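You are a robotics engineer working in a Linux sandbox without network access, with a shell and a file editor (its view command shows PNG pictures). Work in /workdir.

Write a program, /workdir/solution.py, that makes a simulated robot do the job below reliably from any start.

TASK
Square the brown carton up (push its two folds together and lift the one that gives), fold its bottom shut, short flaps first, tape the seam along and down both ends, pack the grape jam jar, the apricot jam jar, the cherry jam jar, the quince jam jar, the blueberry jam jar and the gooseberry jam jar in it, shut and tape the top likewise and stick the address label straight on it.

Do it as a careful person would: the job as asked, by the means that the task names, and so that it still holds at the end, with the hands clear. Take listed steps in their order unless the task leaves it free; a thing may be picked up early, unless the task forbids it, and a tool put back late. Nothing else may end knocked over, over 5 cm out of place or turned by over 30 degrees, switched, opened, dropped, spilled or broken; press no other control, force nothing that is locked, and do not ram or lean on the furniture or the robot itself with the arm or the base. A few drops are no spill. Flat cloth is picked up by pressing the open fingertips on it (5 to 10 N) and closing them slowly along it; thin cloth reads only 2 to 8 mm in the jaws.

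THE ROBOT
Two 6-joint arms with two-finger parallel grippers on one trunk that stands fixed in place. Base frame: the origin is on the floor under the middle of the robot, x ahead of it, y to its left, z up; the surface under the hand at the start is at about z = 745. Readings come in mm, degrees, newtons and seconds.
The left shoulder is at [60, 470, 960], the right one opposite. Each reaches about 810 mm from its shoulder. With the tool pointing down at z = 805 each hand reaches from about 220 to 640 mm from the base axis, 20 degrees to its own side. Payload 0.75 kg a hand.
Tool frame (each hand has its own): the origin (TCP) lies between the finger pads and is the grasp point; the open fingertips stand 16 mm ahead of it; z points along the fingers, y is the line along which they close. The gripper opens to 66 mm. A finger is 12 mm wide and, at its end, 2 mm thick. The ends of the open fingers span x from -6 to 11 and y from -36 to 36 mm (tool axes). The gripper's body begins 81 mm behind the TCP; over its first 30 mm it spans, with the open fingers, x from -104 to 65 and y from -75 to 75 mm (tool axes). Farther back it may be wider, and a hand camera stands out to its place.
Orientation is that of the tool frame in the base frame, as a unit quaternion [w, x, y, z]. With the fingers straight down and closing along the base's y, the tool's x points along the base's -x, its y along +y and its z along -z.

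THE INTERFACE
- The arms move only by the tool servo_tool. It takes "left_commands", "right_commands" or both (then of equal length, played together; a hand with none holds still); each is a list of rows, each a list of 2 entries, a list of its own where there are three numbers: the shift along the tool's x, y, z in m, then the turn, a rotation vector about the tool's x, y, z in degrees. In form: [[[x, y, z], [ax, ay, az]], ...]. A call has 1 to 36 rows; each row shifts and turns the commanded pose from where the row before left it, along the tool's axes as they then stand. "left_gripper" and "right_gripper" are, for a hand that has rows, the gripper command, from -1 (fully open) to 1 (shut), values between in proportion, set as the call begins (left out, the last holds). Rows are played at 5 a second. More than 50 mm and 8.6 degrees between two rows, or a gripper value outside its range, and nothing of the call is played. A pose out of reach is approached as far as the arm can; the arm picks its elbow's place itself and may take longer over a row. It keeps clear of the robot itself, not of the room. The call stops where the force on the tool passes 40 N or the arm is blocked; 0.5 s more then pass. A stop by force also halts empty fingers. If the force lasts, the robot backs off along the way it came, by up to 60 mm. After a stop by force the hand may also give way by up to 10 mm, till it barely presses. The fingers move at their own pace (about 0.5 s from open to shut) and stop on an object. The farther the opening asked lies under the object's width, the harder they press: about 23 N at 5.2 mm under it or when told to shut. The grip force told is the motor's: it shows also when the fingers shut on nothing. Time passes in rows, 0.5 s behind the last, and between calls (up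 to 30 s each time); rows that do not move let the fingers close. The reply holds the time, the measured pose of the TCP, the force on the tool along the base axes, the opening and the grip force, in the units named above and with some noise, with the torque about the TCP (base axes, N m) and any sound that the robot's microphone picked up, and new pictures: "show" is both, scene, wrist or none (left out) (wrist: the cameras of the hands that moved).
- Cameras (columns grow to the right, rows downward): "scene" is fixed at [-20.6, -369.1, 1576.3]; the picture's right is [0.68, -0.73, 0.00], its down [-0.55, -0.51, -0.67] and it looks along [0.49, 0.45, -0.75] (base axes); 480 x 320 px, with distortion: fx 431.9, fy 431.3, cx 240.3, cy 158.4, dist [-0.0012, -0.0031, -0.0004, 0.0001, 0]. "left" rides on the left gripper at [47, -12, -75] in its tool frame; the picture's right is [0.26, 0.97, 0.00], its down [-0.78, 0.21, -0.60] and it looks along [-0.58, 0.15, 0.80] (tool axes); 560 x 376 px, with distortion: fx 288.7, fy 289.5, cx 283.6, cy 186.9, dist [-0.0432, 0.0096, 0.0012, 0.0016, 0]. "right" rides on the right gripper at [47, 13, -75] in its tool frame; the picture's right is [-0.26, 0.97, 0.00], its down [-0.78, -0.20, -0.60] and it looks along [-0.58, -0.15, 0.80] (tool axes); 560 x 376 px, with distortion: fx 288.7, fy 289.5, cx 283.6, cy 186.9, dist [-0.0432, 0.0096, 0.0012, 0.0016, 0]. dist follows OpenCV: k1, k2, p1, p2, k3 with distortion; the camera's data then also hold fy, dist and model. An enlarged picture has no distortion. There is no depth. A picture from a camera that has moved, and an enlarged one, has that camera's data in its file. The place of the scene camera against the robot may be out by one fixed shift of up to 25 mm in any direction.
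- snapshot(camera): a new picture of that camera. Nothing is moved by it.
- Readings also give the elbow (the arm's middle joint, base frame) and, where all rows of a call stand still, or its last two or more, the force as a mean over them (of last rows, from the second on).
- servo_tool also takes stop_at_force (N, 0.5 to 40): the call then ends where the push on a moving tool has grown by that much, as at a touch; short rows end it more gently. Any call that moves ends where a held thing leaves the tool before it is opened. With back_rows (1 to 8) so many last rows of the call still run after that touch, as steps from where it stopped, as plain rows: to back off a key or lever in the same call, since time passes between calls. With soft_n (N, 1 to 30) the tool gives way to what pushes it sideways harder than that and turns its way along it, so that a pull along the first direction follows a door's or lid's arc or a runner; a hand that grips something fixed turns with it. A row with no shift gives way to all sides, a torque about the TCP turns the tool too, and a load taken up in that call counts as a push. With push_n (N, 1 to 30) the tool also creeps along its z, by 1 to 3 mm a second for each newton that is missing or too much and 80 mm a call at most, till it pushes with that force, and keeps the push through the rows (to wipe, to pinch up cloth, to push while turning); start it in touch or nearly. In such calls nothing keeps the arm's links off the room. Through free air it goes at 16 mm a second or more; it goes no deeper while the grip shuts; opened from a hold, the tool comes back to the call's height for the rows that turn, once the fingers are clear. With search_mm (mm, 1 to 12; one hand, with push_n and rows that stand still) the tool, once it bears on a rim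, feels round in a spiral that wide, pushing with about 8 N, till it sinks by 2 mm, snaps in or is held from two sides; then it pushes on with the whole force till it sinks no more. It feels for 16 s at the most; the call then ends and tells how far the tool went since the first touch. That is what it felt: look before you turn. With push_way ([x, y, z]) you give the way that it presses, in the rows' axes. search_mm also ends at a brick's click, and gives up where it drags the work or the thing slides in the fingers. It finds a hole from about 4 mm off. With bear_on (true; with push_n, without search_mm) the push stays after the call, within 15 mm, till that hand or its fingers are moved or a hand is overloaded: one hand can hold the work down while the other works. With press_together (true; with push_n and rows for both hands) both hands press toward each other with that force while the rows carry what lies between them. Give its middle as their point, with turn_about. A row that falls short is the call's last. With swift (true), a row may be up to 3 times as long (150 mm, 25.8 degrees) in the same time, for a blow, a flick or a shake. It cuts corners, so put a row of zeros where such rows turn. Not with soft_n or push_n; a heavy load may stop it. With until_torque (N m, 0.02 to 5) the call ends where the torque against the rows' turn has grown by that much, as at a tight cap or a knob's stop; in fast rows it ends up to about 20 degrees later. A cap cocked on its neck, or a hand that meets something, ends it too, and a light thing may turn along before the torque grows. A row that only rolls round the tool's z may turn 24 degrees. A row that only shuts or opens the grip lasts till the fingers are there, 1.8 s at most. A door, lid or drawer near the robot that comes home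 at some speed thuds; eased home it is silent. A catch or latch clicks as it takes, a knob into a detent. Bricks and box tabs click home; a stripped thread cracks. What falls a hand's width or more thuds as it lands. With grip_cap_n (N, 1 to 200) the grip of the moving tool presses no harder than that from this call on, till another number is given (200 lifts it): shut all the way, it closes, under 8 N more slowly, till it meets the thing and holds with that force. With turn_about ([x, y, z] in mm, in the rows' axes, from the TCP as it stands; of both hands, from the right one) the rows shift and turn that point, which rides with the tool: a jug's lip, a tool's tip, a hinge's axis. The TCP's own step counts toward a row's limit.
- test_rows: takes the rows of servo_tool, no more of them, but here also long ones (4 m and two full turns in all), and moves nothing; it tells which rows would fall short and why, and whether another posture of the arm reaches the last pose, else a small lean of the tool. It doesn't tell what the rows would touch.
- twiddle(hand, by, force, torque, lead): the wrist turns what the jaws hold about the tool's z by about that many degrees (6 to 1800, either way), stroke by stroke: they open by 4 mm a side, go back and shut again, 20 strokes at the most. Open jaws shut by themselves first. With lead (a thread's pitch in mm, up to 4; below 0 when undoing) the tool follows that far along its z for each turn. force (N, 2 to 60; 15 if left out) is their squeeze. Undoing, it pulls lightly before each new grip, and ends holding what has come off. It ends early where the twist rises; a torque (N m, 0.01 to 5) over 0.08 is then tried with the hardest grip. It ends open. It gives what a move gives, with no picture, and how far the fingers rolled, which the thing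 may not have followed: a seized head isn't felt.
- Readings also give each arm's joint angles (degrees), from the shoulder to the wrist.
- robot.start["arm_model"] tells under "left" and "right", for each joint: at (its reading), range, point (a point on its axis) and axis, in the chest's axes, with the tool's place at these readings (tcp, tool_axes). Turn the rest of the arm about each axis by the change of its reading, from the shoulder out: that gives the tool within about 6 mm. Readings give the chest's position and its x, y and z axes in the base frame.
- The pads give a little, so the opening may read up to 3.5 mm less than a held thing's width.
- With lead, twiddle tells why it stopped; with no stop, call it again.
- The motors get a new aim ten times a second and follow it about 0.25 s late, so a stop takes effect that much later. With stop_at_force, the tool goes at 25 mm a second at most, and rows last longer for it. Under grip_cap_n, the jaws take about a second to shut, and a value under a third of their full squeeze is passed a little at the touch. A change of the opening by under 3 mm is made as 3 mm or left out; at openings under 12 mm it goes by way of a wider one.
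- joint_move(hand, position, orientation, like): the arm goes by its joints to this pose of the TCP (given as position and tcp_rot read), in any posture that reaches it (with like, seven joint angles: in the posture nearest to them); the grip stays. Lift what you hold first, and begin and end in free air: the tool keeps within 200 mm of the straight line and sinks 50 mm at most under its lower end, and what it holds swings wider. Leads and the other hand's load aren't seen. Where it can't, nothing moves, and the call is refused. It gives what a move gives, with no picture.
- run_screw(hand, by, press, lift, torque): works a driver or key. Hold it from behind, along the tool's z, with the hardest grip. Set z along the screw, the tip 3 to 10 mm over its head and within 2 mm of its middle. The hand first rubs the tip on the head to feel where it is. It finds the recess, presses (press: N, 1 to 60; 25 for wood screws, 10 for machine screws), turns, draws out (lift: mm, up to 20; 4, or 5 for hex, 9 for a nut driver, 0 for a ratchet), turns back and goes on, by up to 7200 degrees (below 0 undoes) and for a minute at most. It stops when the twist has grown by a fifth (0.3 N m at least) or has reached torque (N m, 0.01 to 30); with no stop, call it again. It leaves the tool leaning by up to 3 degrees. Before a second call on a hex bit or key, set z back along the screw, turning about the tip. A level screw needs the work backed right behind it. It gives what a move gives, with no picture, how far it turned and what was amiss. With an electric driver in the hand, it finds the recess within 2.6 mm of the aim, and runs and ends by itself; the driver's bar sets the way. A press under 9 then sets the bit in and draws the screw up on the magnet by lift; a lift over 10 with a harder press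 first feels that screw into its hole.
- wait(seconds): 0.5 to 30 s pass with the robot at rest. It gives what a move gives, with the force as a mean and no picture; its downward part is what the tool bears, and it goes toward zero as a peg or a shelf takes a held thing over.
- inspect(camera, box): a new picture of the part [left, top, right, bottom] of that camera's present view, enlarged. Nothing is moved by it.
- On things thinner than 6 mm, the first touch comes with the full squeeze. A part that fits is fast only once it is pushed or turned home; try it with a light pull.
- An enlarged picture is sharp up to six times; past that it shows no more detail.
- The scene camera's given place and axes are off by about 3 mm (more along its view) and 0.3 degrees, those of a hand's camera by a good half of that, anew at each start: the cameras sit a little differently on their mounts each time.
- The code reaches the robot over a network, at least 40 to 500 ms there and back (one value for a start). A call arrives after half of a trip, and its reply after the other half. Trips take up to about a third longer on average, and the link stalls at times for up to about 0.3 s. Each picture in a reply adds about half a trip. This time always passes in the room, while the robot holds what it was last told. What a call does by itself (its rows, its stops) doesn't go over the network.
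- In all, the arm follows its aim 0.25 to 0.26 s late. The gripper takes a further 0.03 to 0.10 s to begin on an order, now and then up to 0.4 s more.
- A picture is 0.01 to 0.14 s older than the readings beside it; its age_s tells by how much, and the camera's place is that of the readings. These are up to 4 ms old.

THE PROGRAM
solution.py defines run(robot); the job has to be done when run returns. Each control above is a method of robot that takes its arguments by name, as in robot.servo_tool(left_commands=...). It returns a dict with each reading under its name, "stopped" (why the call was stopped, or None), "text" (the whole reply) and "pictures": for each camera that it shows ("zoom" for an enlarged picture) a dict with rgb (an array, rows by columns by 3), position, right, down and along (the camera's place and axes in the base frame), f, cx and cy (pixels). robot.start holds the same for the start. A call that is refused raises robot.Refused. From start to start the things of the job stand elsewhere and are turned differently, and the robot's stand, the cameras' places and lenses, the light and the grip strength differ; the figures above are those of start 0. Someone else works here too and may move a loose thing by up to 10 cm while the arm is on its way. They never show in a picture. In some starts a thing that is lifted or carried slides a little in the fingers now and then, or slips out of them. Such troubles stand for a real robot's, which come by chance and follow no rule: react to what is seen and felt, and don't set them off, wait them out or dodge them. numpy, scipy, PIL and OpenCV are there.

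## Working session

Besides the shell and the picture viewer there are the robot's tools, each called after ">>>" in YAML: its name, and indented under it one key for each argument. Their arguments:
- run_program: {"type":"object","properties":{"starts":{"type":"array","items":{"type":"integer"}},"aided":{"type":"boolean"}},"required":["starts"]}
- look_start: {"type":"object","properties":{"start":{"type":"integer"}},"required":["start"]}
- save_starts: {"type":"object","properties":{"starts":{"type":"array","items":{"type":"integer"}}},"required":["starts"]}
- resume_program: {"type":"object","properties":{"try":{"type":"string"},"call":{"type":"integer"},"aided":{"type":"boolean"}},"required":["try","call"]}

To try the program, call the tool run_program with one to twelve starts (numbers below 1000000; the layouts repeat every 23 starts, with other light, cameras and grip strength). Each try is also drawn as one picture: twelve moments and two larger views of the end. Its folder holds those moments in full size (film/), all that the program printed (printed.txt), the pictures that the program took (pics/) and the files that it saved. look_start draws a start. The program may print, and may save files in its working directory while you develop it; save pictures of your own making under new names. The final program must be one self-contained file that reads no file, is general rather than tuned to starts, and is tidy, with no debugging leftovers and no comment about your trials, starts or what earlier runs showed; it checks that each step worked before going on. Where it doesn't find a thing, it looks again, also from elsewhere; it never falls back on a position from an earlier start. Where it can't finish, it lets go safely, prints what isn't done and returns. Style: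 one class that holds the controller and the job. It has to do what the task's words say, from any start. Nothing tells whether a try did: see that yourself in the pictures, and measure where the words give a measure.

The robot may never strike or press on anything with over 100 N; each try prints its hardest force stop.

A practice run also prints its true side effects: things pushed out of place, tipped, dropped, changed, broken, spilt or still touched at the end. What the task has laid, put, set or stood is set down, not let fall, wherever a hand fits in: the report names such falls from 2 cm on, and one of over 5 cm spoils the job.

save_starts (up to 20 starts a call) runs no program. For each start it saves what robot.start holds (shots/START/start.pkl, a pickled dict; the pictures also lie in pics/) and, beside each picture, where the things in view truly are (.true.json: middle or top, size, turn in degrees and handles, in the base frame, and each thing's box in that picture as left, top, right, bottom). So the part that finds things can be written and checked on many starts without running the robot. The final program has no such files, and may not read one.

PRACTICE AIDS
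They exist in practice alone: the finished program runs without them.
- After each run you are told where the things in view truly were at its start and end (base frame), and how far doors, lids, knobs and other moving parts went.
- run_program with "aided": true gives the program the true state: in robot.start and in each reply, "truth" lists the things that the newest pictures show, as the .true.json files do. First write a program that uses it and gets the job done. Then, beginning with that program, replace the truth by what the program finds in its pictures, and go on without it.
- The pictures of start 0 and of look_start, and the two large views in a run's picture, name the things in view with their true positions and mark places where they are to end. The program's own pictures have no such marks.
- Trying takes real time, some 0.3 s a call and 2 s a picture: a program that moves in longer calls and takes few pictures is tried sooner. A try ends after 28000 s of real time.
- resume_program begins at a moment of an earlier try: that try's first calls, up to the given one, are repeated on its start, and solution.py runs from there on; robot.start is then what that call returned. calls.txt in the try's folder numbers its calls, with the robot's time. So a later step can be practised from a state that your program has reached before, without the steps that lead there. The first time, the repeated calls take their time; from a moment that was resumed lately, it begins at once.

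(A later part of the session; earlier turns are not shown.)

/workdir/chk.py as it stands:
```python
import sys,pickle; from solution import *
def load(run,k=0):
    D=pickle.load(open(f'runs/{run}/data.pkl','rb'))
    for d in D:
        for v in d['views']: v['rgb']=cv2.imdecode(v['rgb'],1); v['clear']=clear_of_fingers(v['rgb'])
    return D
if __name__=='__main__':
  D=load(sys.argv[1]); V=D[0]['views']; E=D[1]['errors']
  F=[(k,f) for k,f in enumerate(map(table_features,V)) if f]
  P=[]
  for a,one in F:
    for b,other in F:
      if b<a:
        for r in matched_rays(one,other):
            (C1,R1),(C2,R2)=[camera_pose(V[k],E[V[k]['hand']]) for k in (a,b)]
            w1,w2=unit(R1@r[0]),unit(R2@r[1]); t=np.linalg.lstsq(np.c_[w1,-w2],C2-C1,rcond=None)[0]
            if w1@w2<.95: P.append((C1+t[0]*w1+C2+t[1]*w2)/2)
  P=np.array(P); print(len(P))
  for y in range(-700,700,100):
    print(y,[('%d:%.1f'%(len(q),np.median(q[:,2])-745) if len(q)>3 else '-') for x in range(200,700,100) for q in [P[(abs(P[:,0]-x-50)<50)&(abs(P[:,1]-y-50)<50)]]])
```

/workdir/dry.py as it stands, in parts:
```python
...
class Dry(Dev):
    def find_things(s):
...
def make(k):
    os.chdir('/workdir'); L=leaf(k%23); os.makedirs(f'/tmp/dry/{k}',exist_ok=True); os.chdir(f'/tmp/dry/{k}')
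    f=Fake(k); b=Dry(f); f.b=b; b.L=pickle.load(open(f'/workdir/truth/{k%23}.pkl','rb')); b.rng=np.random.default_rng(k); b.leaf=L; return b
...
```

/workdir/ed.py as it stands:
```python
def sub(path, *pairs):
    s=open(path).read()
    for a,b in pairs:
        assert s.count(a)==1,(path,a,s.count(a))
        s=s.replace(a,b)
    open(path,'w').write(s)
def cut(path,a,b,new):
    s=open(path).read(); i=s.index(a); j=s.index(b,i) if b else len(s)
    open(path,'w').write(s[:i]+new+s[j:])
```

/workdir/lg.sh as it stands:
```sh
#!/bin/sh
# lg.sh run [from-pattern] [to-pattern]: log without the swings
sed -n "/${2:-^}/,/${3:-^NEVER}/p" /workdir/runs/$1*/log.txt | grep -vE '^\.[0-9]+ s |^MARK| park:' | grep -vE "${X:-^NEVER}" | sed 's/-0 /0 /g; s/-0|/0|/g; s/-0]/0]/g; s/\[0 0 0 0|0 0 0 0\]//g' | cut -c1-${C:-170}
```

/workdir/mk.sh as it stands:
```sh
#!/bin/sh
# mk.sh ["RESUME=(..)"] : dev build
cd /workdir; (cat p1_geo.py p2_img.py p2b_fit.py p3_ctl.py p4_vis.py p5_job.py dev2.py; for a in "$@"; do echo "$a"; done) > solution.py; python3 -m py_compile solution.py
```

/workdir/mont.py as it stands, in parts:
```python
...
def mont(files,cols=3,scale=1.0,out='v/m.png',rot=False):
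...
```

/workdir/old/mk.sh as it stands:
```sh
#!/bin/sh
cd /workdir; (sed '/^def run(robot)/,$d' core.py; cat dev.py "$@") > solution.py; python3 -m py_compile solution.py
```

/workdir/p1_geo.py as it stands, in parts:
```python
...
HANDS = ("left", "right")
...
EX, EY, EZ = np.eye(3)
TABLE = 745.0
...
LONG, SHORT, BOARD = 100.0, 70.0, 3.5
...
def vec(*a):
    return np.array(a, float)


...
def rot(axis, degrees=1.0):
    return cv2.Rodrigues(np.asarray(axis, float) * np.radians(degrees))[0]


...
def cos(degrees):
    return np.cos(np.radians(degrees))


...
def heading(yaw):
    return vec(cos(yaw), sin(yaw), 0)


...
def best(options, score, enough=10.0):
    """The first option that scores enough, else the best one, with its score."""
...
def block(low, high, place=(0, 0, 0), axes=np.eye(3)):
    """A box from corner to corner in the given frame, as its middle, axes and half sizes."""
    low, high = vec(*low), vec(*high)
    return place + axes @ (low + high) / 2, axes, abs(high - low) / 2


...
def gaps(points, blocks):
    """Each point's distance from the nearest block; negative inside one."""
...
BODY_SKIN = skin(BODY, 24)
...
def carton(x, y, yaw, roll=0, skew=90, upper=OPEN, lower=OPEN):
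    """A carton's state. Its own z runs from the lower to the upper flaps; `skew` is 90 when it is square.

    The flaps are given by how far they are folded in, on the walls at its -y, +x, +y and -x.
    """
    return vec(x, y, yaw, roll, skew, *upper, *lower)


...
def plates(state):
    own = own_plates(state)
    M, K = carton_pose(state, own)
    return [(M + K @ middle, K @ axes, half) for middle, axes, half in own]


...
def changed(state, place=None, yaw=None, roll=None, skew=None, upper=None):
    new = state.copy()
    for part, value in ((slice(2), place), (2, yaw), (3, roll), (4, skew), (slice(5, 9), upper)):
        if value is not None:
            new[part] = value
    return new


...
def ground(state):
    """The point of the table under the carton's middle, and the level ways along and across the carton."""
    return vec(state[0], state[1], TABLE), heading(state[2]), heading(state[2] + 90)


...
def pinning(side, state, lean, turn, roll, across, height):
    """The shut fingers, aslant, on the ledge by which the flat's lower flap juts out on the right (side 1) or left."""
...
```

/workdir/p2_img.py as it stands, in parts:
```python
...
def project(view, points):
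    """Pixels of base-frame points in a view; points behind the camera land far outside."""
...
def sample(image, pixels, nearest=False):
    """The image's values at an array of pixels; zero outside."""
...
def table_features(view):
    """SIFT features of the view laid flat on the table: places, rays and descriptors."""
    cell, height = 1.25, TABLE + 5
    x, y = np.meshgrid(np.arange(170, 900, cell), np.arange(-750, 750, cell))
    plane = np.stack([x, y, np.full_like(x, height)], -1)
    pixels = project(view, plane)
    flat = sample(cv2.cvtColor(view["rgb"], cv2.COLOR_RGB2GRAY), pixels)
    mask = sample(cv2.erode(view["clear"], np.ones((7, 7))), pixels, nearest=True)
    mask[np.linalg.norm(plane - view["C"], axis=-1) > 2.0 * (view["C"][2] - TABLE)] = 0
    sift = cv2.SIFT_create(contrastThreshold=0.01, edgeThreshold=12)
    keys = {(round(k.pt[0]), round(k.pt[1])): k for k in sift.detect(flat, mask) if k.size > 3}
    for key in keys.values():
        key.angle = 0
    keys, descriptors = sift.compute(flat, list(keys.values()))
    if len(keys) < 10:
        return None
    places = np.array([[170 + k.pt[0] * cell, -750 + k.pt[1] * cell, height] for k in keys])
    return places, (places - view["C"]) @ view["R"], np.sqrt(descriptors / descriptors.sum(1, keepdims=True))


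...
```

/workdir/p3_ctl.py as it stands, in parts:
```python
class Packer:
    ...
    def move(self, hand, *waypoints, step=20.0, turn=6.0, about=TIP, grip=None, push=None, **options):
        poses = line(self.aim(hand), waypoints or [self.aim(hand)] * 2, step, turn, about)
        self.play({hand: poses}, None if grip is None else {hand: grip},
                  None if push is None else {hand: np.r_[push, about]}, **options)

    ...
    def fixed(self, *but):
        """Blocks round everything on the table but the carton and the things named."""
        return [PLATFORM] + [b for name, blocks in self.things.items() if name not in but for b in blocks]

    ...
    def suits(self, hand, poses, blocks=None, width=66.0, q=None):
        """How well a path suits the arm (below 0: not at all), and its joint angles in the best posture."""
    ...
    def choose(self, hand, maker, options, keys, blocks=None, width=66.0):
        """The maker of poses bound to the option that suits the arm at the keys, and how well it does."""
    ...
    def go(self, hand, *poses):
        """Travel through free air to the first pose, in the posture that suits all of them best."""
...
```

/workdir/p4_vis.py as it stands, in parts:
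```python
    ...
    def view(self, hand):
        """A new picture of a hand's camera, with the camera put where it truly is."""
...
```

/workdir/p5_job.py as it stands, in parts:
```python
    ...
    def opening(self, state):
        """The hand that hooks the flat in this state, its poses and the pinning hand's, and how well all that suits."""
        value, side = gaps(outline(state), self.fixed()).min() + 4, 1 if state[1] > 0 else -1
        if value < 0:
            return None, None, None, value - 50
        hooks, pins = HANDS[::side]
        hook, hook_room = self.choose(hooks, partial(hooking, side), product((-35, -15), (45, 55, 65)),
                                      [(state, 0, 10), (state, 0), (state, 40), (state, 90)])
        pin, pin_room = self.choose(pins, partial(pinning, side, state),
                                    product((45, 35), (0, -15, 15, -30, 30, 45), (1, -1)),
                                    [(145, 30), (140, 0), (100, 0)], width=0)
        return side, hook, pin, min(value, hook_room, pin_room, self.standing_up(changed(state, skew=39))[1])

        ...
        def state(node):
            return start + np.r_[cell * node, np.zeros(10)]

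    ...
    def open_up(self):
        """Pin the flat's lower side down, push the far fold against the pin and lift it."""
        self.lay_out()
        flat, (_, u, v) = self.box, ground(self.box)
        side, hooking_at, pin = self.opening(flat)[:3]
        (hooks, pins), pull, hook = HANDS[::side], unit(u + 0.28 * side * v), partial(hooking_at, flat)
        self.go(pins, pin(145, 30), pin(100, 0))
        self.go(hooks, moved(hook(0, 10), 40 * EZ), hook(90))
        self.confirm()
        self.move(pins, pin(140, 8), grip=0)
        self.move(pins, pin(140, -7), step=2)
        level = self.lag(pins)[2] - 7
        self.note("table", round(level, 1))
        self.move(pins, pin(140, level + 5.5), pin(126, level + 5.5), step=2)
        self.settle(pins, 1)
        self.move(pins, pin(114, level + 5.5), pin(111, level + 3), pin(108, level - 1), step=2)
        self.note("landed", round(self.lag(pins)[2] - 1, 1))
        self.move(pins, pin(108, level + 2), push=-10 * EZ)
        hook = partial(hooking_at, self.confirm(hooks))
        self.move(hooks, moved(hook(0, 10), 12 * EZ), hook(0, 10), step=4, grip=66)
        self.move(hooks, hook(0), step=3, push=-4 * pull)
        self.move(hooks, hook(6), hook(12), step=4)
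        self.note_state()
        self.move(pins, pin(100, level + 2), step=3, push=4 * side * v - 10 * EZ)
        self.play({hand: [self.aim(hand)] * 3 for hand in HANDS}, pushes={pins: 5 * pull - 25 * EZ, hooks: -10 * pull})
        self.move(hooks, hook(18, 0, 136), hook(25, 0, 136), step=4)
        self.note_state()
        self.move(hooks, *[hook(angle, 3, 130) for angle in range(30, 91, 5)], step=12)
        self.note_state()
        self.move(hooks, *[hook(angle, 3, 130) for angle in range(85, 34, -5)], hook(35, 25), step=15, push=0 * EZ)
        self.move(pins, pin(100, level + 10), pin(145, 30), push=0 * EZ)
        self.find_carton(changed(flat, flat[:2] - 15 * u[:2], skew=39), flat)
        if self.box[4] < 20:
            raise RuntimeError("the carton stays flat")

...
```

```bash
cd /workdir && cat > e5.py <<'E'
from ed import *
sub('p2_img.py',
('''    x, y = np.meshgrid(np.arange(170, 900, cell), np.arange(-750, 750, cell))
    plane = np.stack([x, y, np.full_like(x, height)], -1)
    pixels = project(view, plane)
    flat = sample(cv2.cvtColor(view["rgb"], cv2.COLOR_RGB2GRAY), pixels)
    mask = sample(cv2.erode(view["clear"], np.ones((7, 7))), pixels, nearest=True)
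    mask[np.linalg.norm(plane - view["C"], axis=-1) > 2.0 * (view["C"][2] - TABLE)] = 0
    sift''','''
    def laid(low, high, pitch):
        x, y = np.meshgrid(np.arange(low[0], high[0], pitch), np.arange(low[1], high[1], pitch))
        plane = np.stack([x, y, np.full(x.shape, height)], -1)
        pixels, near = project(view, plane), np.linalg.norm(plane - view["C"], axis=-1) < 2 * (view["C"][2] - TABLE)
        return plane, pixels, sample(cv2.erode(view["clear"], np.ones((7, 7))), pixels, nearest=True) * near

    plane, _, mask = laid((170, -750), (900, 750), 10)
    if mask.sum() < 50:
        return None
    plane, pixels, mask = laid(plane[mask > 0].min(0), plane[mask > 0].max(0), cell)
    flat = sample(cv2.cvtColor(view["rgb"], cv2.COLOR_RGB2GRAY), pixels)
    sift'''),
('''np.array([[170 + k.pt[0] * cell, -750 + k.pt[1] * cell, height] for k in keys])''','''plane[0, 0] + cell * np.array([(*k.pt, 0) for k in keys])'''))
E
python3 e5.py; ./mk.sh; sed -i "s/mb('marks')/mb('marks %d'%len(m[0]))/" t24.py; python3 t24.py; python3 - <<'E'
from mont import mont
import cv2,glob,re
fs=[f for f in sorted(glob.glob('/workdir/runs/119_start10/pics/*_scene.png'))]
print([f[-13:-10] for f in fs])
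E
cat mont.py
```

```text
import 91 91 0
load 117 109 1
marks 2133 228 152 7
sight 237 237 15
['000', '054', '060', '073', '080', '090', '095', '100', '102', '113', '114', '124', '129', '139', '143', '147', '149', '167', '172', '183', '188', '198', '202', '206', '208', '217', '222', '227', '241', '242', '258', '259', '274', '275']
import cv2,numpy as np,sys,os,glob
def mont(files,cols=3,scale=1.0,out='v/m.png',rot=False):
    ims=[]
    for f in files:
        im=cv2.imread(f) if isinstance(f,str) else f
        if rot: im=np.ascontiguousarray(im[::-1,::-1])
        if scale!=1: im=cv2.resize(im,None,fx=scale,fy=scale,interpolation=cv2.INTER_CUBIC if scale>1 else cv2.INTER_AREA)
        if isinstance(f,str): cv2.putText(im,os.path.basename(f)[:-4],(3,16),0,0.55,(255,255,0),2)
        ims.append(im)
    H=max(i.shape[0] for i in ims);W=max(i.shape[1] for i in ims)
    rows=(len(ims)+cols-1)//cols
    M=np.zeros((rows*H,cols*W,3),np.uint8)
    for k,im in enumerate(ims): M[k//cols*H:k//cols*H+im.shape[0],k%cols*W:k%cols*W+im.shape[1]]=im
    cv2.imwrite(out,M)
if __name__=='__main__':
    mont(sys.argv[4:],int(sys.argv[2]),float(sys.argv[3]),sys.argv[1])
```

```bash
cd /workdir && python3 - <<'E'
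from mont import mont
import cv2
P='/workdir/runs/119_start10/pics/'
mont([cv2.imread(P+f'{n}_scene.png')[30:270,100:420] for n in ('100','102','147','217','222','227')]+[],3,1.3)
E
```

```text
(no output)
```

View /workdir/v/m.png

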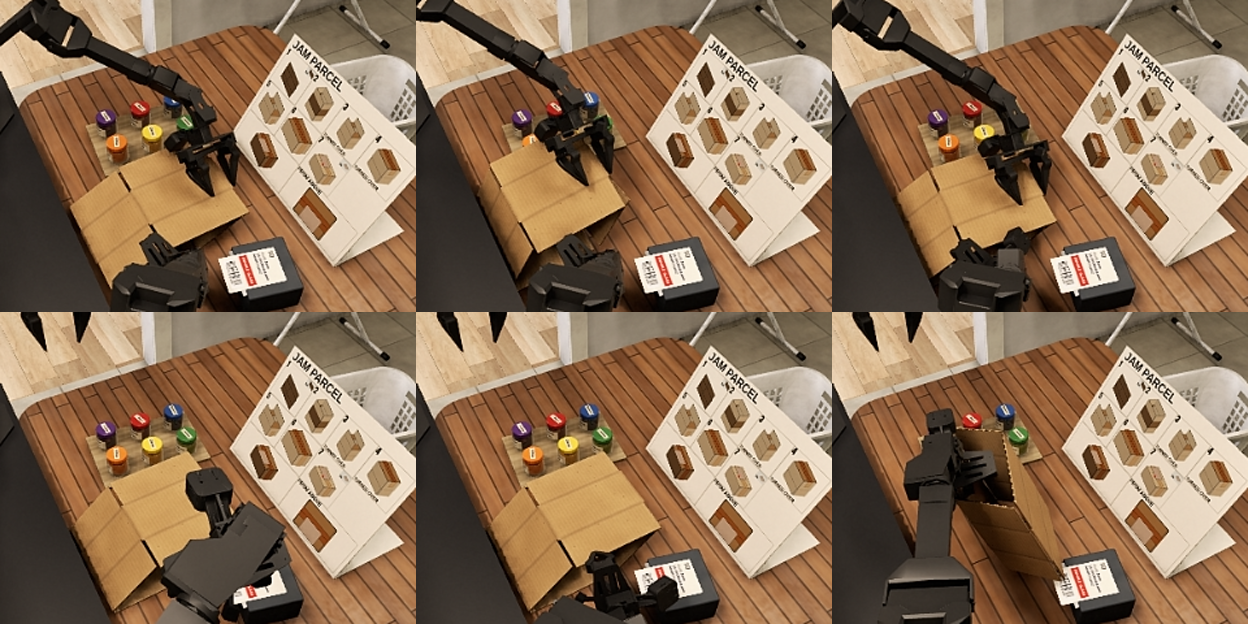

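```bash
cd /workdir && cat > t25.py <<'E'
from dry import *
def swept(flat):
    _,u,v=ground(flat)
    return [b for k in range(30,101,10) for b in [plates(changed(flat,flat[:2]-SHORT*(1-cos(k))*u[:2],skew=k))[i] for i in (6,7,10,11)]]
for k,side in ((10,1),(13,-1),(4,1),(21,-1),(5,-1)):
    b=make(k); b.find_things()
    flat=carton(368,55*side,4*side,90,2); hooks,pins=HANDS[::side]
    print(k,'chosen',b.opening(flat)[2].args[-3:])
    S=swept(flat)
    for lean in (35,45,52,58):
        o=[]
        for turn in (-30,-15,0,15,30,45):
            r=[]
            for roll in (1,-1):
                P=[pinning(side,flat,lean,turn,roll,*key) for key in [(145,30),(140,0),(100,0)]]
                val,q=b.suits(pins,P,width=0)
                p,R=P[-1]; r.append((val,gaps(p+BODY_SKIN@R.T,S).min()))
            o.append('%d:'%turn+' '.join('%d/%d'%x for x in r))
        print('  ',lean,' | '.join(o))
E
python3 t25.py
```

```text
10 chosen (35, 15, 1)
   35 -30:-17/-1 -7/-1 | -15:-13/-1 7/-1 | 0:6/-1 7/-1 | 15:10/-1 7/-1 | 30:-2/-1 -6/-1 | 45:-12/-1 -12/-1
   45 -30:-31/1 6/0 | -15:-18/1 3/0 | 0:6/1 -8/1 | 15:0/1 -8/1 | 30:-11/1 -8/1 | 45:-11/0 -11/0
   52 -30:-32/9 0/5 | -15:-20/10 0/11 | 0:0/13 -9/13 | 15:-3/9 -15/8 | 30:-8/3 -11/1 | 45:-12/0 -12/-1
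   58 -30:-34/14 -13/12 | -15:-25/22 -13/23 | 0:-13/25 -13/25 | 15:-13/20 -21/18 | 30:-13/9 -21/10 | 45:-13/0 -15/-1
13 chosen (35, 0, 1)
   35 -30:-7/-1 -17/-1 | -15:8/-1 -13/-1 | 0:24/-1 6/-1 | 15:-2/-1 3/-1 | 30:-3/-1 -7/-1 | 45:1/-1 -2/-1
   45 -30:6/0 -31/1 | -15:0/0 -18/1 | 0:3/1 4/1 | 15:-5/1 0/1 | 30:-10/1 -11/1 | 45:-3/0 -7/0
   52 -30:0/5 -32/9 | -15:-13/11 -20/10 | 0:-5/13 -2/13 | 15:-6/8 -5/9 | 30:-18/1 -14/3 | 45:-10/-1 -14/0
   58 -30:-13/12 -34/14 | -15:-19/23 -25/22 | 0:-13/25 -13/25 | 15:-13/18 -13/20 | 30:-18/10 -14/9 | 45:-13/-1 -15/0
4 chosen (35, 0, -1)
   35 -30:-17/-1 -7/-1 | -15:-13/-1 7/-1 | 0:6/-1 7/-1 | 15:-4/-1 7/-1 | 30:-6/-1 -11/-1 | 45:-12/-1 -12/-1
   45 -30:-31/1 6/0 | -15:-18/1 -1/0 | 0:6/1 -8/1 | 15:-10/1 -8/1 | 30:-10/1 -11/1 | 45:-12/0 -16/0
   52 -30:-32/9 0/5 | -15:-20/10 -2/11 | 0:0/13 -9/13 | 15:-8/9 -21/8 | 30:-11/3 -21/1 | 45:-14/0 -18/-1
   58 -30:-34/14 -13/12 | -15:-25/22 -13/23 | 0:-13/25 -13/25 | 15:-13/20 -31/18 | 30:-14/9 -26/10 | 45:-16/0 -25/-1
21 chosen (35, 0, 1)
   35 -30:-7/-1 -17/-1 | -15:8/-1 -13/-1 | 0:15/-1 -9/-1 | 15:-3/-1 -9/-1 | 30:-21/-1 -21/-1 | 45:-21/-1 -19/-1
   45 -30:5/0 -31/1 | -15:0/0 -18/1 | 0:0/1 -9/1 | 15:-6/1 -20/1 | 30:-21/1 -21/1 | 45:-21/0 -19/0
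   52 -30:0/5 -32/9 | -15:-7/11 -20/10 | 0:-13/13 -8/13 | 15:-17/8 -19/9 | 30:-21/1 -25/3 | 45:-21/-1 -22/0
   58 -30:-13/12 -34/14 | -15:-13/23 -25/22 | 0:-15/25 -13/25 | 15:-19/18 -22/20 | 30:-21/10 -24/9 | 45:-19/-1 -22/0
5 chosen (45, 45, 1)
   35 -30:-19/-1 -19/-1 | -15:-18/-1 -19/-1 | 0:-24/-1 -24/-1 | 15:-21/-1 -23/-1 | 30:-19/-1 -19/-1 | 45:-19/-1 -19/-1
   45 -30:-19/0 -31/1 | -15:-19/0 -21/1 | 0:-21/1 -21/1 | 15:-20/1 -22/1 | 30:-23/1 -21/1 | 45:-15/0 -20/0
   52 -30:-21/5 -32/9 | -15:-20/11 -21/10 | 0:-24/13 -24/13 | 15:-22/8 -24/9 | 30:-21/1 -19/3 | 45:-18/-1 -23/0
   58 -30:-23/12 -34/14 | -15:-23/23 -25/22 | 0:-24/25 -24/25 | 15:-24/18 -23/20 | 30:-21/10 -21/9 | 45:-22/-1 -24/0
```

```bash
cd /workdir && cat > e6.py <<'E'
from ed import *
sub('p5_job.py',
('''        pin, pin_room = self.choose(pins, partial(pinning, side, state),
                                    product((45, 35), (0, -15, 15, -30, 30, 45), (1, -1)),
                                    [(145, 30), (140, 0), (100, 0)], width=0)
''','''        rising = block((-170, -112, 70), (170, 112, 140), ground(state)[0], rot(EZ, state[2]))
        pin, pin_room = self.choose(pins, partial(pinning, side, state),
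                                    product((47, 44, 41, 37), (0, -10, 10, -20, 20, -30, 30, 45), (1, -1)),
                                    [(145, 30), (140, 0), (104, 0)], self.fixed() + [rising], 0)
'''),
('''self.go(pins, pin(145, 30), pin(100, 0))''','''self.go(pins, pin(145, 30), pin(104, 0))'''),
('''self.move(pins, pin(100, level + 2), step=3''','''self.move(pins, pin(104, level + 2), step=3'''),
('''self.move(pins, pin(100, level + 10), pin''','''self.move(pins, pin(104, level + 10), pin'''))
E
python3 e6.py; ./mk.sh; cat > t26.py <<'E'
from dry import *
def one(k):
    b=make(k); b.find_things(); t=time.time()
    places = [changed(b.box, vec(x, side * y) + 170 * heading(side * yaw)[:2], side * yaw)
                  for x, y, yaw, side in product((198, 212), range(15, 96, 10), (0, 5, 10, 15), (1, -1))]
    places.sort(key=lambda state: abs(abs(state[1]) - 55) + 3 * abs(abs(state[2]) - 4) + abs(state[0] - 368) + 0.3 * abs(state[1] - b.box[1]))
    goal, value = best(places, lambda state: b.opening(state)[-1], enough=8)
    o=b.opening(goal)
    return k,goal[:3].round(),round(value),o[2].args[-3:],o[1].args[-2:],round(time.time()-t)
from multiprocessing import Pool
with Pool(2) as p:
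    for r in p.imap(one,range(23)): print(*r,flush=True)
E
timeout 550 python3 t26.py
```

```text
0 [367.  30.   5.] 8 (47, 0, 1) (-15, 45) 7
1 [367.  50.   5.] 9 (47, 0, 1) (-35, 45) 1
2 [367.  70.   5.] 9 (47, 0, 1) (-35, 45) 14
3 [368. -55.   0.] 8 (47, 0, 1) (-15, 45) 2
4 [367.  50.   5.] 9 (47, 0, 1) (-35, 45) 1
5 [362. -89. -15.] -7 (44, 30, -1) (-35, 55) 43
6 [367.  60.   5.] 9 (47, 0, 1) (-35, 45) 1
7 [367.  50.   5.] 9 (47, 0, 1) (-35, 45) 1
8 [368.  65.   0.] 5 (47, 10, 1) (-15, 45) 38
9 [367.  50.   5.] 9 (47, 0, 1) (-35, 45) 1
10 [367.  50.   5.] 9 (47, 0, 1) (-35, 45) 1
11 [367.  60.   5.] 9 (47, 0, 1) (-35, 45) 1
12 [367.  50.   5.] 9 (47, 0, 1) (-35, 45) 8
13 [368. -55.   0.] 9 (47, 0, 1) (-15, 45) 2
14 [368. -75.   0.] 8 (47, 0, 1) (-15, 45) 6
15 [368. -95.   0.] 1 (44, -10, 1) (-35, 45) 39
16 [367.  50.   5.] 9 (47, 0, 1) (-35, 45) 2
17 [367. -50.  -5.] 9 (47, 0, 1) (-35, 45) 1
18 [367.  50.   5.] 9 (47, 0, 1) (-35, 45) 1
19 [367.  50.   5.] 9 (47, 0, 1) (-35, 45) 1
20 [367. -70.  -5.] 9 (47, 0, 1) (-35, 45) 2
21 [368. -45.   0.] 2 (47, -20, 1) (-35, 45) 18
22 [368. -95.   0.] 7 (47, -10, 1) (-35, 45) 32
```

```bash
cd /workdir && grep -hE 'p carry:15(30|31)' runs/119_start{4,7,19,29}/log.txt | sed 's/-0 /0 /g' | cut -c1-90; X='^\.see|^calib|state' C=150 ./lg.sh 119_start29 'SWERVE 0 12' 'call 379' | head -70; python3 - <<'E'
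from chk import *; from mont import mont
D=[d for d in load('119_start29') if d['kind']=='seat']+[d for d in load('119_start7') if d['kind']=='seat'][:3]
mont([d['views'][0]['rgb'][...,::-1].copy() for d in D],3,0.75)
E
```

```text
.102 p carry:1530 |r [309 26 958] e[-1.7 -0.6 -0.7] F[-1 -1 -1] w2
.103 p carry:1531 |r [300 29 950] e[2.9 -1.1 5 ] F[-1 -2 2] w2
.136 p carry:1530 |l [269 -29 957] e[-1.3 -0.1 -1.6] F[-2 4 -2] w2
.137 p carry:1531 |l [261 -41 949] e[-0.7 -0.8 3.6] F[0 3 1] w2
.350 p carry:1530 |l [377 67 892] e[0.9 0.6 -0.9] F[4 -3 -2] w2
.351 p carry:1531 |l [382 75 882] e[-1.7 -3.7 3.9] F[1 -3 1] w2
.100 p carry:1530 |r [312 27 957] e[-1.4 0.7 -2 ] F[2 6 0] w2
.101 p carry:1531 |r [298 33 950] e[-1.8 2.8 5.1] F[1 4 2] w2
.134 p carry:1530 |l [369 69 959] e[0.1 -1.2 -0.3] F[2 -4 -1] w2
.135 p carry:1531 |l [378 81 943] e[0.5 -1.2 -2.3] F[6 -6 -1] w2
.150 p carry:1530 |l [374 67 958] e[-2.1 0.9 -0.8] F[-6 8 -3] w2
.151 p carry:1531 |l [385 79 943] e[0.1 1.4 -1.6] F[-2 3 -3] w2
.384 p carry:1530 |l [378 68 890] e[1.2 1.5 -0.6] F[3 -2 -2] w2
.385 p carry:1531 |l [385 77 878] e[0.1 -0.9 1 ] F[-2 1 -1] w2
.116 p carry:1530 |r [314 26 960] e[-0.6 0.3 0.8] F[0 0 -1] w2
.117 p carry:1531 |r [302 32 950] e[1.6 2 5.1] F[-2 -4 -1] w2
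.150 p carry:1530 |l [367 70 960] e[-0.9 -0.5 1 ] F[-6 6 -4] w2
.151 p carry:1531 |l [375 82 949] e[-1.1 -0.6 4 ] F[-1 1 0] w2
.383 p carry:1530 |l [378 67 889] e[-1 2.6 -3.1] F[-3 3 -2] w2
.384 p carry:1531 |l [385 73 882] e[-1.2 -3.6 4 ] F[-2 1 0] w2
.150 p carry:1530 |r [314 26 959] e[-2.8 -0.5 -0.2] F[-2 -4 -3] w2
.151 p carry:1531 |r [305 30 950] e[2.1 0.2 4.6] F[2 4 3] w2
.184 p carry:1530 |l [368 72 959] e[-1 1.4 0.4] F[-2 3 -1] w2
.185 p carry:1531 |l [377 81 944] e[0.1 -1 -0.5] F[4 -5 -1] w2
.200 p carry:1530 |l [378 66 959] e[0.2 0.9 0 ] F[0 0 -1] w2
.201 p carry:1531 |l [386 77 943] e[0.1 -0.2 -1.5] F[1 -2 -2] w2
SWERVE 0 12
.306 p take_gun:1824 |r [335 -340 797] e[-0.2 0.8 0.8] F[-3 -1 2] w55
.308 p take_gun:1827 |r [355 -340 767] e[-0.7 1.4 0 ] F[-2 2 -1] w55
.309 p take_gun:1828 |r [355 -340 767] e[-0.6 1.5 0 ] F[1 2 0] w22
.310 p take_gun:1833 |r [356 -341 798] e[0.6 0.5 1.2] F[2 0 -5] w22
.311 p take_gun:1834 |r [353 -341 852] e[-0.6 0.5 0.5] F[0 0 -3] w22
SWERVE 0 7
.312 p glide:1044 |r [431 -50 1149] e[0.1 -1.1 -2.1] F[-6 -8 -10] w22
.313 p glide:1044 |r [431 -48 1151] e[0.1 -0.3 -1.3] F[1 3 -5] w22
  seat [46.9 -4.8 33.4] 0.20 true [50.  1. 20.] 54.5
SWERVE 0 12
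.316 p run_tape:1881 |r [429 -50 1062] e[-0.4 -0.1 -0.4] F[0 0 -6] w22
.   roller [131.  83. -21.] vs model [-8. 86. 20.] box [-5.  2.  0.]
.318 p run_tape:1882 |r [417 -41 1063] e[3 -2.4 0.8] F[4 3 -2] w22
.   roller [118.  83. -20.] vs model [-8. 85. 19.] box [-5.  2.  0.]
.320 p bear:1029 |r [410 -35 1062] e[-4 3.9 0.3] F[4 -2 -7] w22
.321 p bear:1034 |r [405 -32 1062] e[-2.8 1.7 -0.2] F[3 -2 -7] w22
.322 p bear:1034 |r [403 -31 1062] e[-1.7 0.6 -0.2] F[2 -3 -7] w22
.323 p run_tape:1884 |r [384 -17 1091] e[-20.6 15 -1.2] F[2 2 -3] w22
.   roller [72. 92. 11.] vs model [-7. 90. 23.] box [ 7. -1.  0.]
.325 p run_tape:1885 |r [394 -25 1116] e[-5.1 2.4 -2.1] F[1 3 -3] w22
.   roller [91. 89. 35.] vs model [-5. 90. 21.] box [ 7. -1.  0.]
NO RIP
.327 p run_tape:1881 |r [419 -44 1063] e[-0.2 -1.5 0.7] F[1 3 -4] w22
.   roller [125.  88. -20.] vs model [-4. 88. 20.] box [ 7. -1.  0.]
.329 p run_tape:1882 |r [409 -37 1063] e[4.5 -5.7 0.6] F[1 -2 -7] w22
.   roller [112.  71. -27.] vs model [-7. 73. 12.] box [ 7. -1.  0.]
.331 p bear:1029 |r [400 -29 1063] e[-5 2 0.6] F[6 -5 -5] w23
.332 p bear:1034 |r [394 -25 1063] e[-5.2 1.9 1.2] F[4 -5 -6] w23
.333 p bear:1034 |r [391 -23 1063] e[-4.5 0.9 1.1] F[2 -8 -7] w24
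.334 p run_tape:1884 |r [368 -7 1103] e[-27.3 18 11 ] F[0 -6 -2] w22
.   roller [47. 84. 15.] vs model [-11.  80.  16.] box [18.  0.  0.]
.336 p run_tape:1885 |r [382 -18 1120] e[-7.3 2.3 1.4] F[-1 -2 -4] w22
.   roller [76. 80. 30.] vs model [-8. 82. 13.] box [18.  0.  0.]
NO RIP
.338 p run_tape:1881 |r [410 -37 1062] e[-0.4 -1.2 0.1] F[0 4 -4] w22
.   roller [109.  79. -27.] vs model [-10.  81.  13.] box [18.  0.  0.]
.340 p run_tape:1882 |r [405 -35 1060] e[10.7 -11.1 -2.4] F[2 -5 -6] w22
.   roller [111.  75. -30.] vs model [-5. 80. 12.] box [18.  0.  0.]
.342 p bear:1029 |r [386 -19 1061] e[-8.8 5.1 -1.1] F[8 -3 -5] w24
.343 p bear:1034 |r [374 -10 1062] e[-12.4 7.8 -0.1] F[5 -5 -5] w24
.344 p run_tape:1884 |r [358 2 1102] e[-28.8 19.5 9.8] F[1 -2 -2] w22
.   roller [44. 84. 15.] vs model [-14.  89.  17.] box [17.  9.  0.]
.346 p run_tape:1885 |r [373 -11 1116] e[-7.3 2.1 -1.8] F[-2 -5 -7] w22
.   roller [80. 76. 27.] vs model [-4. 88. 13.] box [17.  9.  0.]
NO RIP
.348 p run_tape:1889 |r [368 -4 1113] e[0.9 -1.7 -0.7] F[1 3 -2] w22
.   roller [72. 76. 24.] vs model [-6. 87. 12.] box [17.  9.  0.]
.350 p bear:1029 |r [368 -5 1106] e[1.1 -3.1 -8 ] F[1 1 1] w22
.351 p bear:1034 |r [368 -3 1105] e[1.1 -0.7 -1.3] F[1 4 3] w22
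.352 p run_tape:1891 |r [337 20 1105] e[3.4 -3.3 -1.7] F[-1 -3 1] w22
.   roller [34. 75. 15.] vs model [-4. 87. 12.] box [17. 10.  8.]
.354 p hold_aside:1916 |l [329 96 990] e[-1.8 -0.8 -0.5] F[-1 -1 -2] w66
.357 p hold_aside:1919 |l [367 71 931] e[0.5 2.6 0.6] F[-4 4 -1] w66
.358 p hold_aside:1920 |l [366 76 909] e[-0.7 8.9 -21 ] F[-3 2 1] w66
.359 p run_tape:1893 |r [162 149 1068] e[-3.3 -1.4 -16.4] F[2 -12 -7] w22
.   roller [-153.  133.  -16.] vs model [-2. 30. -2.] box [  50. -112.    8.]
.361 p run_tape:1894 |r [134 167 1063] e[-10.1 0.7 -11.6] F[2 -9 -8] w22
.   roller [-170.  133.  -11.] vs model [-1. 29. -1.] box [  50. -112.    8.]
TROUBLE run_tape:1895/roll:1875/move:994/play:970 the right hand can't reach its place call 362
.364 p let_go:2194 |l [366 71 921] e[-1.1 2.9 -8.6] F[0 0 -5] w66
.365 p let_go:2198 |l [386 94 986] e[0.3 0.2 -0.1] F[3 -2 0] w66
.366 p let_go:2191 |r [141 166 1089] e[-2.6 -0.8 -0.7] F[2 -12 -9] w22
  seat [47.1 -4.9 -4. ] 0.23 true [47. -1. 18.] 35.5
.369 p glide:1044 |r [79 132 1119] e[0.7 -0.2 -1.4] F[0 -1 -5] w22
.370 p glide:1044 |r [225 152 1239] e[-19.5 7.7 -5.2] F[-3 9 -3] w24
TROUBLE put_gun:1858/go:1158/swing:1060/check:959 stopped (right hand): the arm was blocked; the commanded pose is now the measured one call 371
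.373 p let_go:2194 |l [399 102 990] e[-0.3 0.1 1.7] F[4 -2 -5] w66
.374 p let_go:2198 |l [418 130 1053] e[0.3 1.4 8.1] F[2 0 -3] w66
.375 p let_go:2191 |r [228 143 1248] e[-6.2 1.5 9.4] F[-1 6 -8] w25
```

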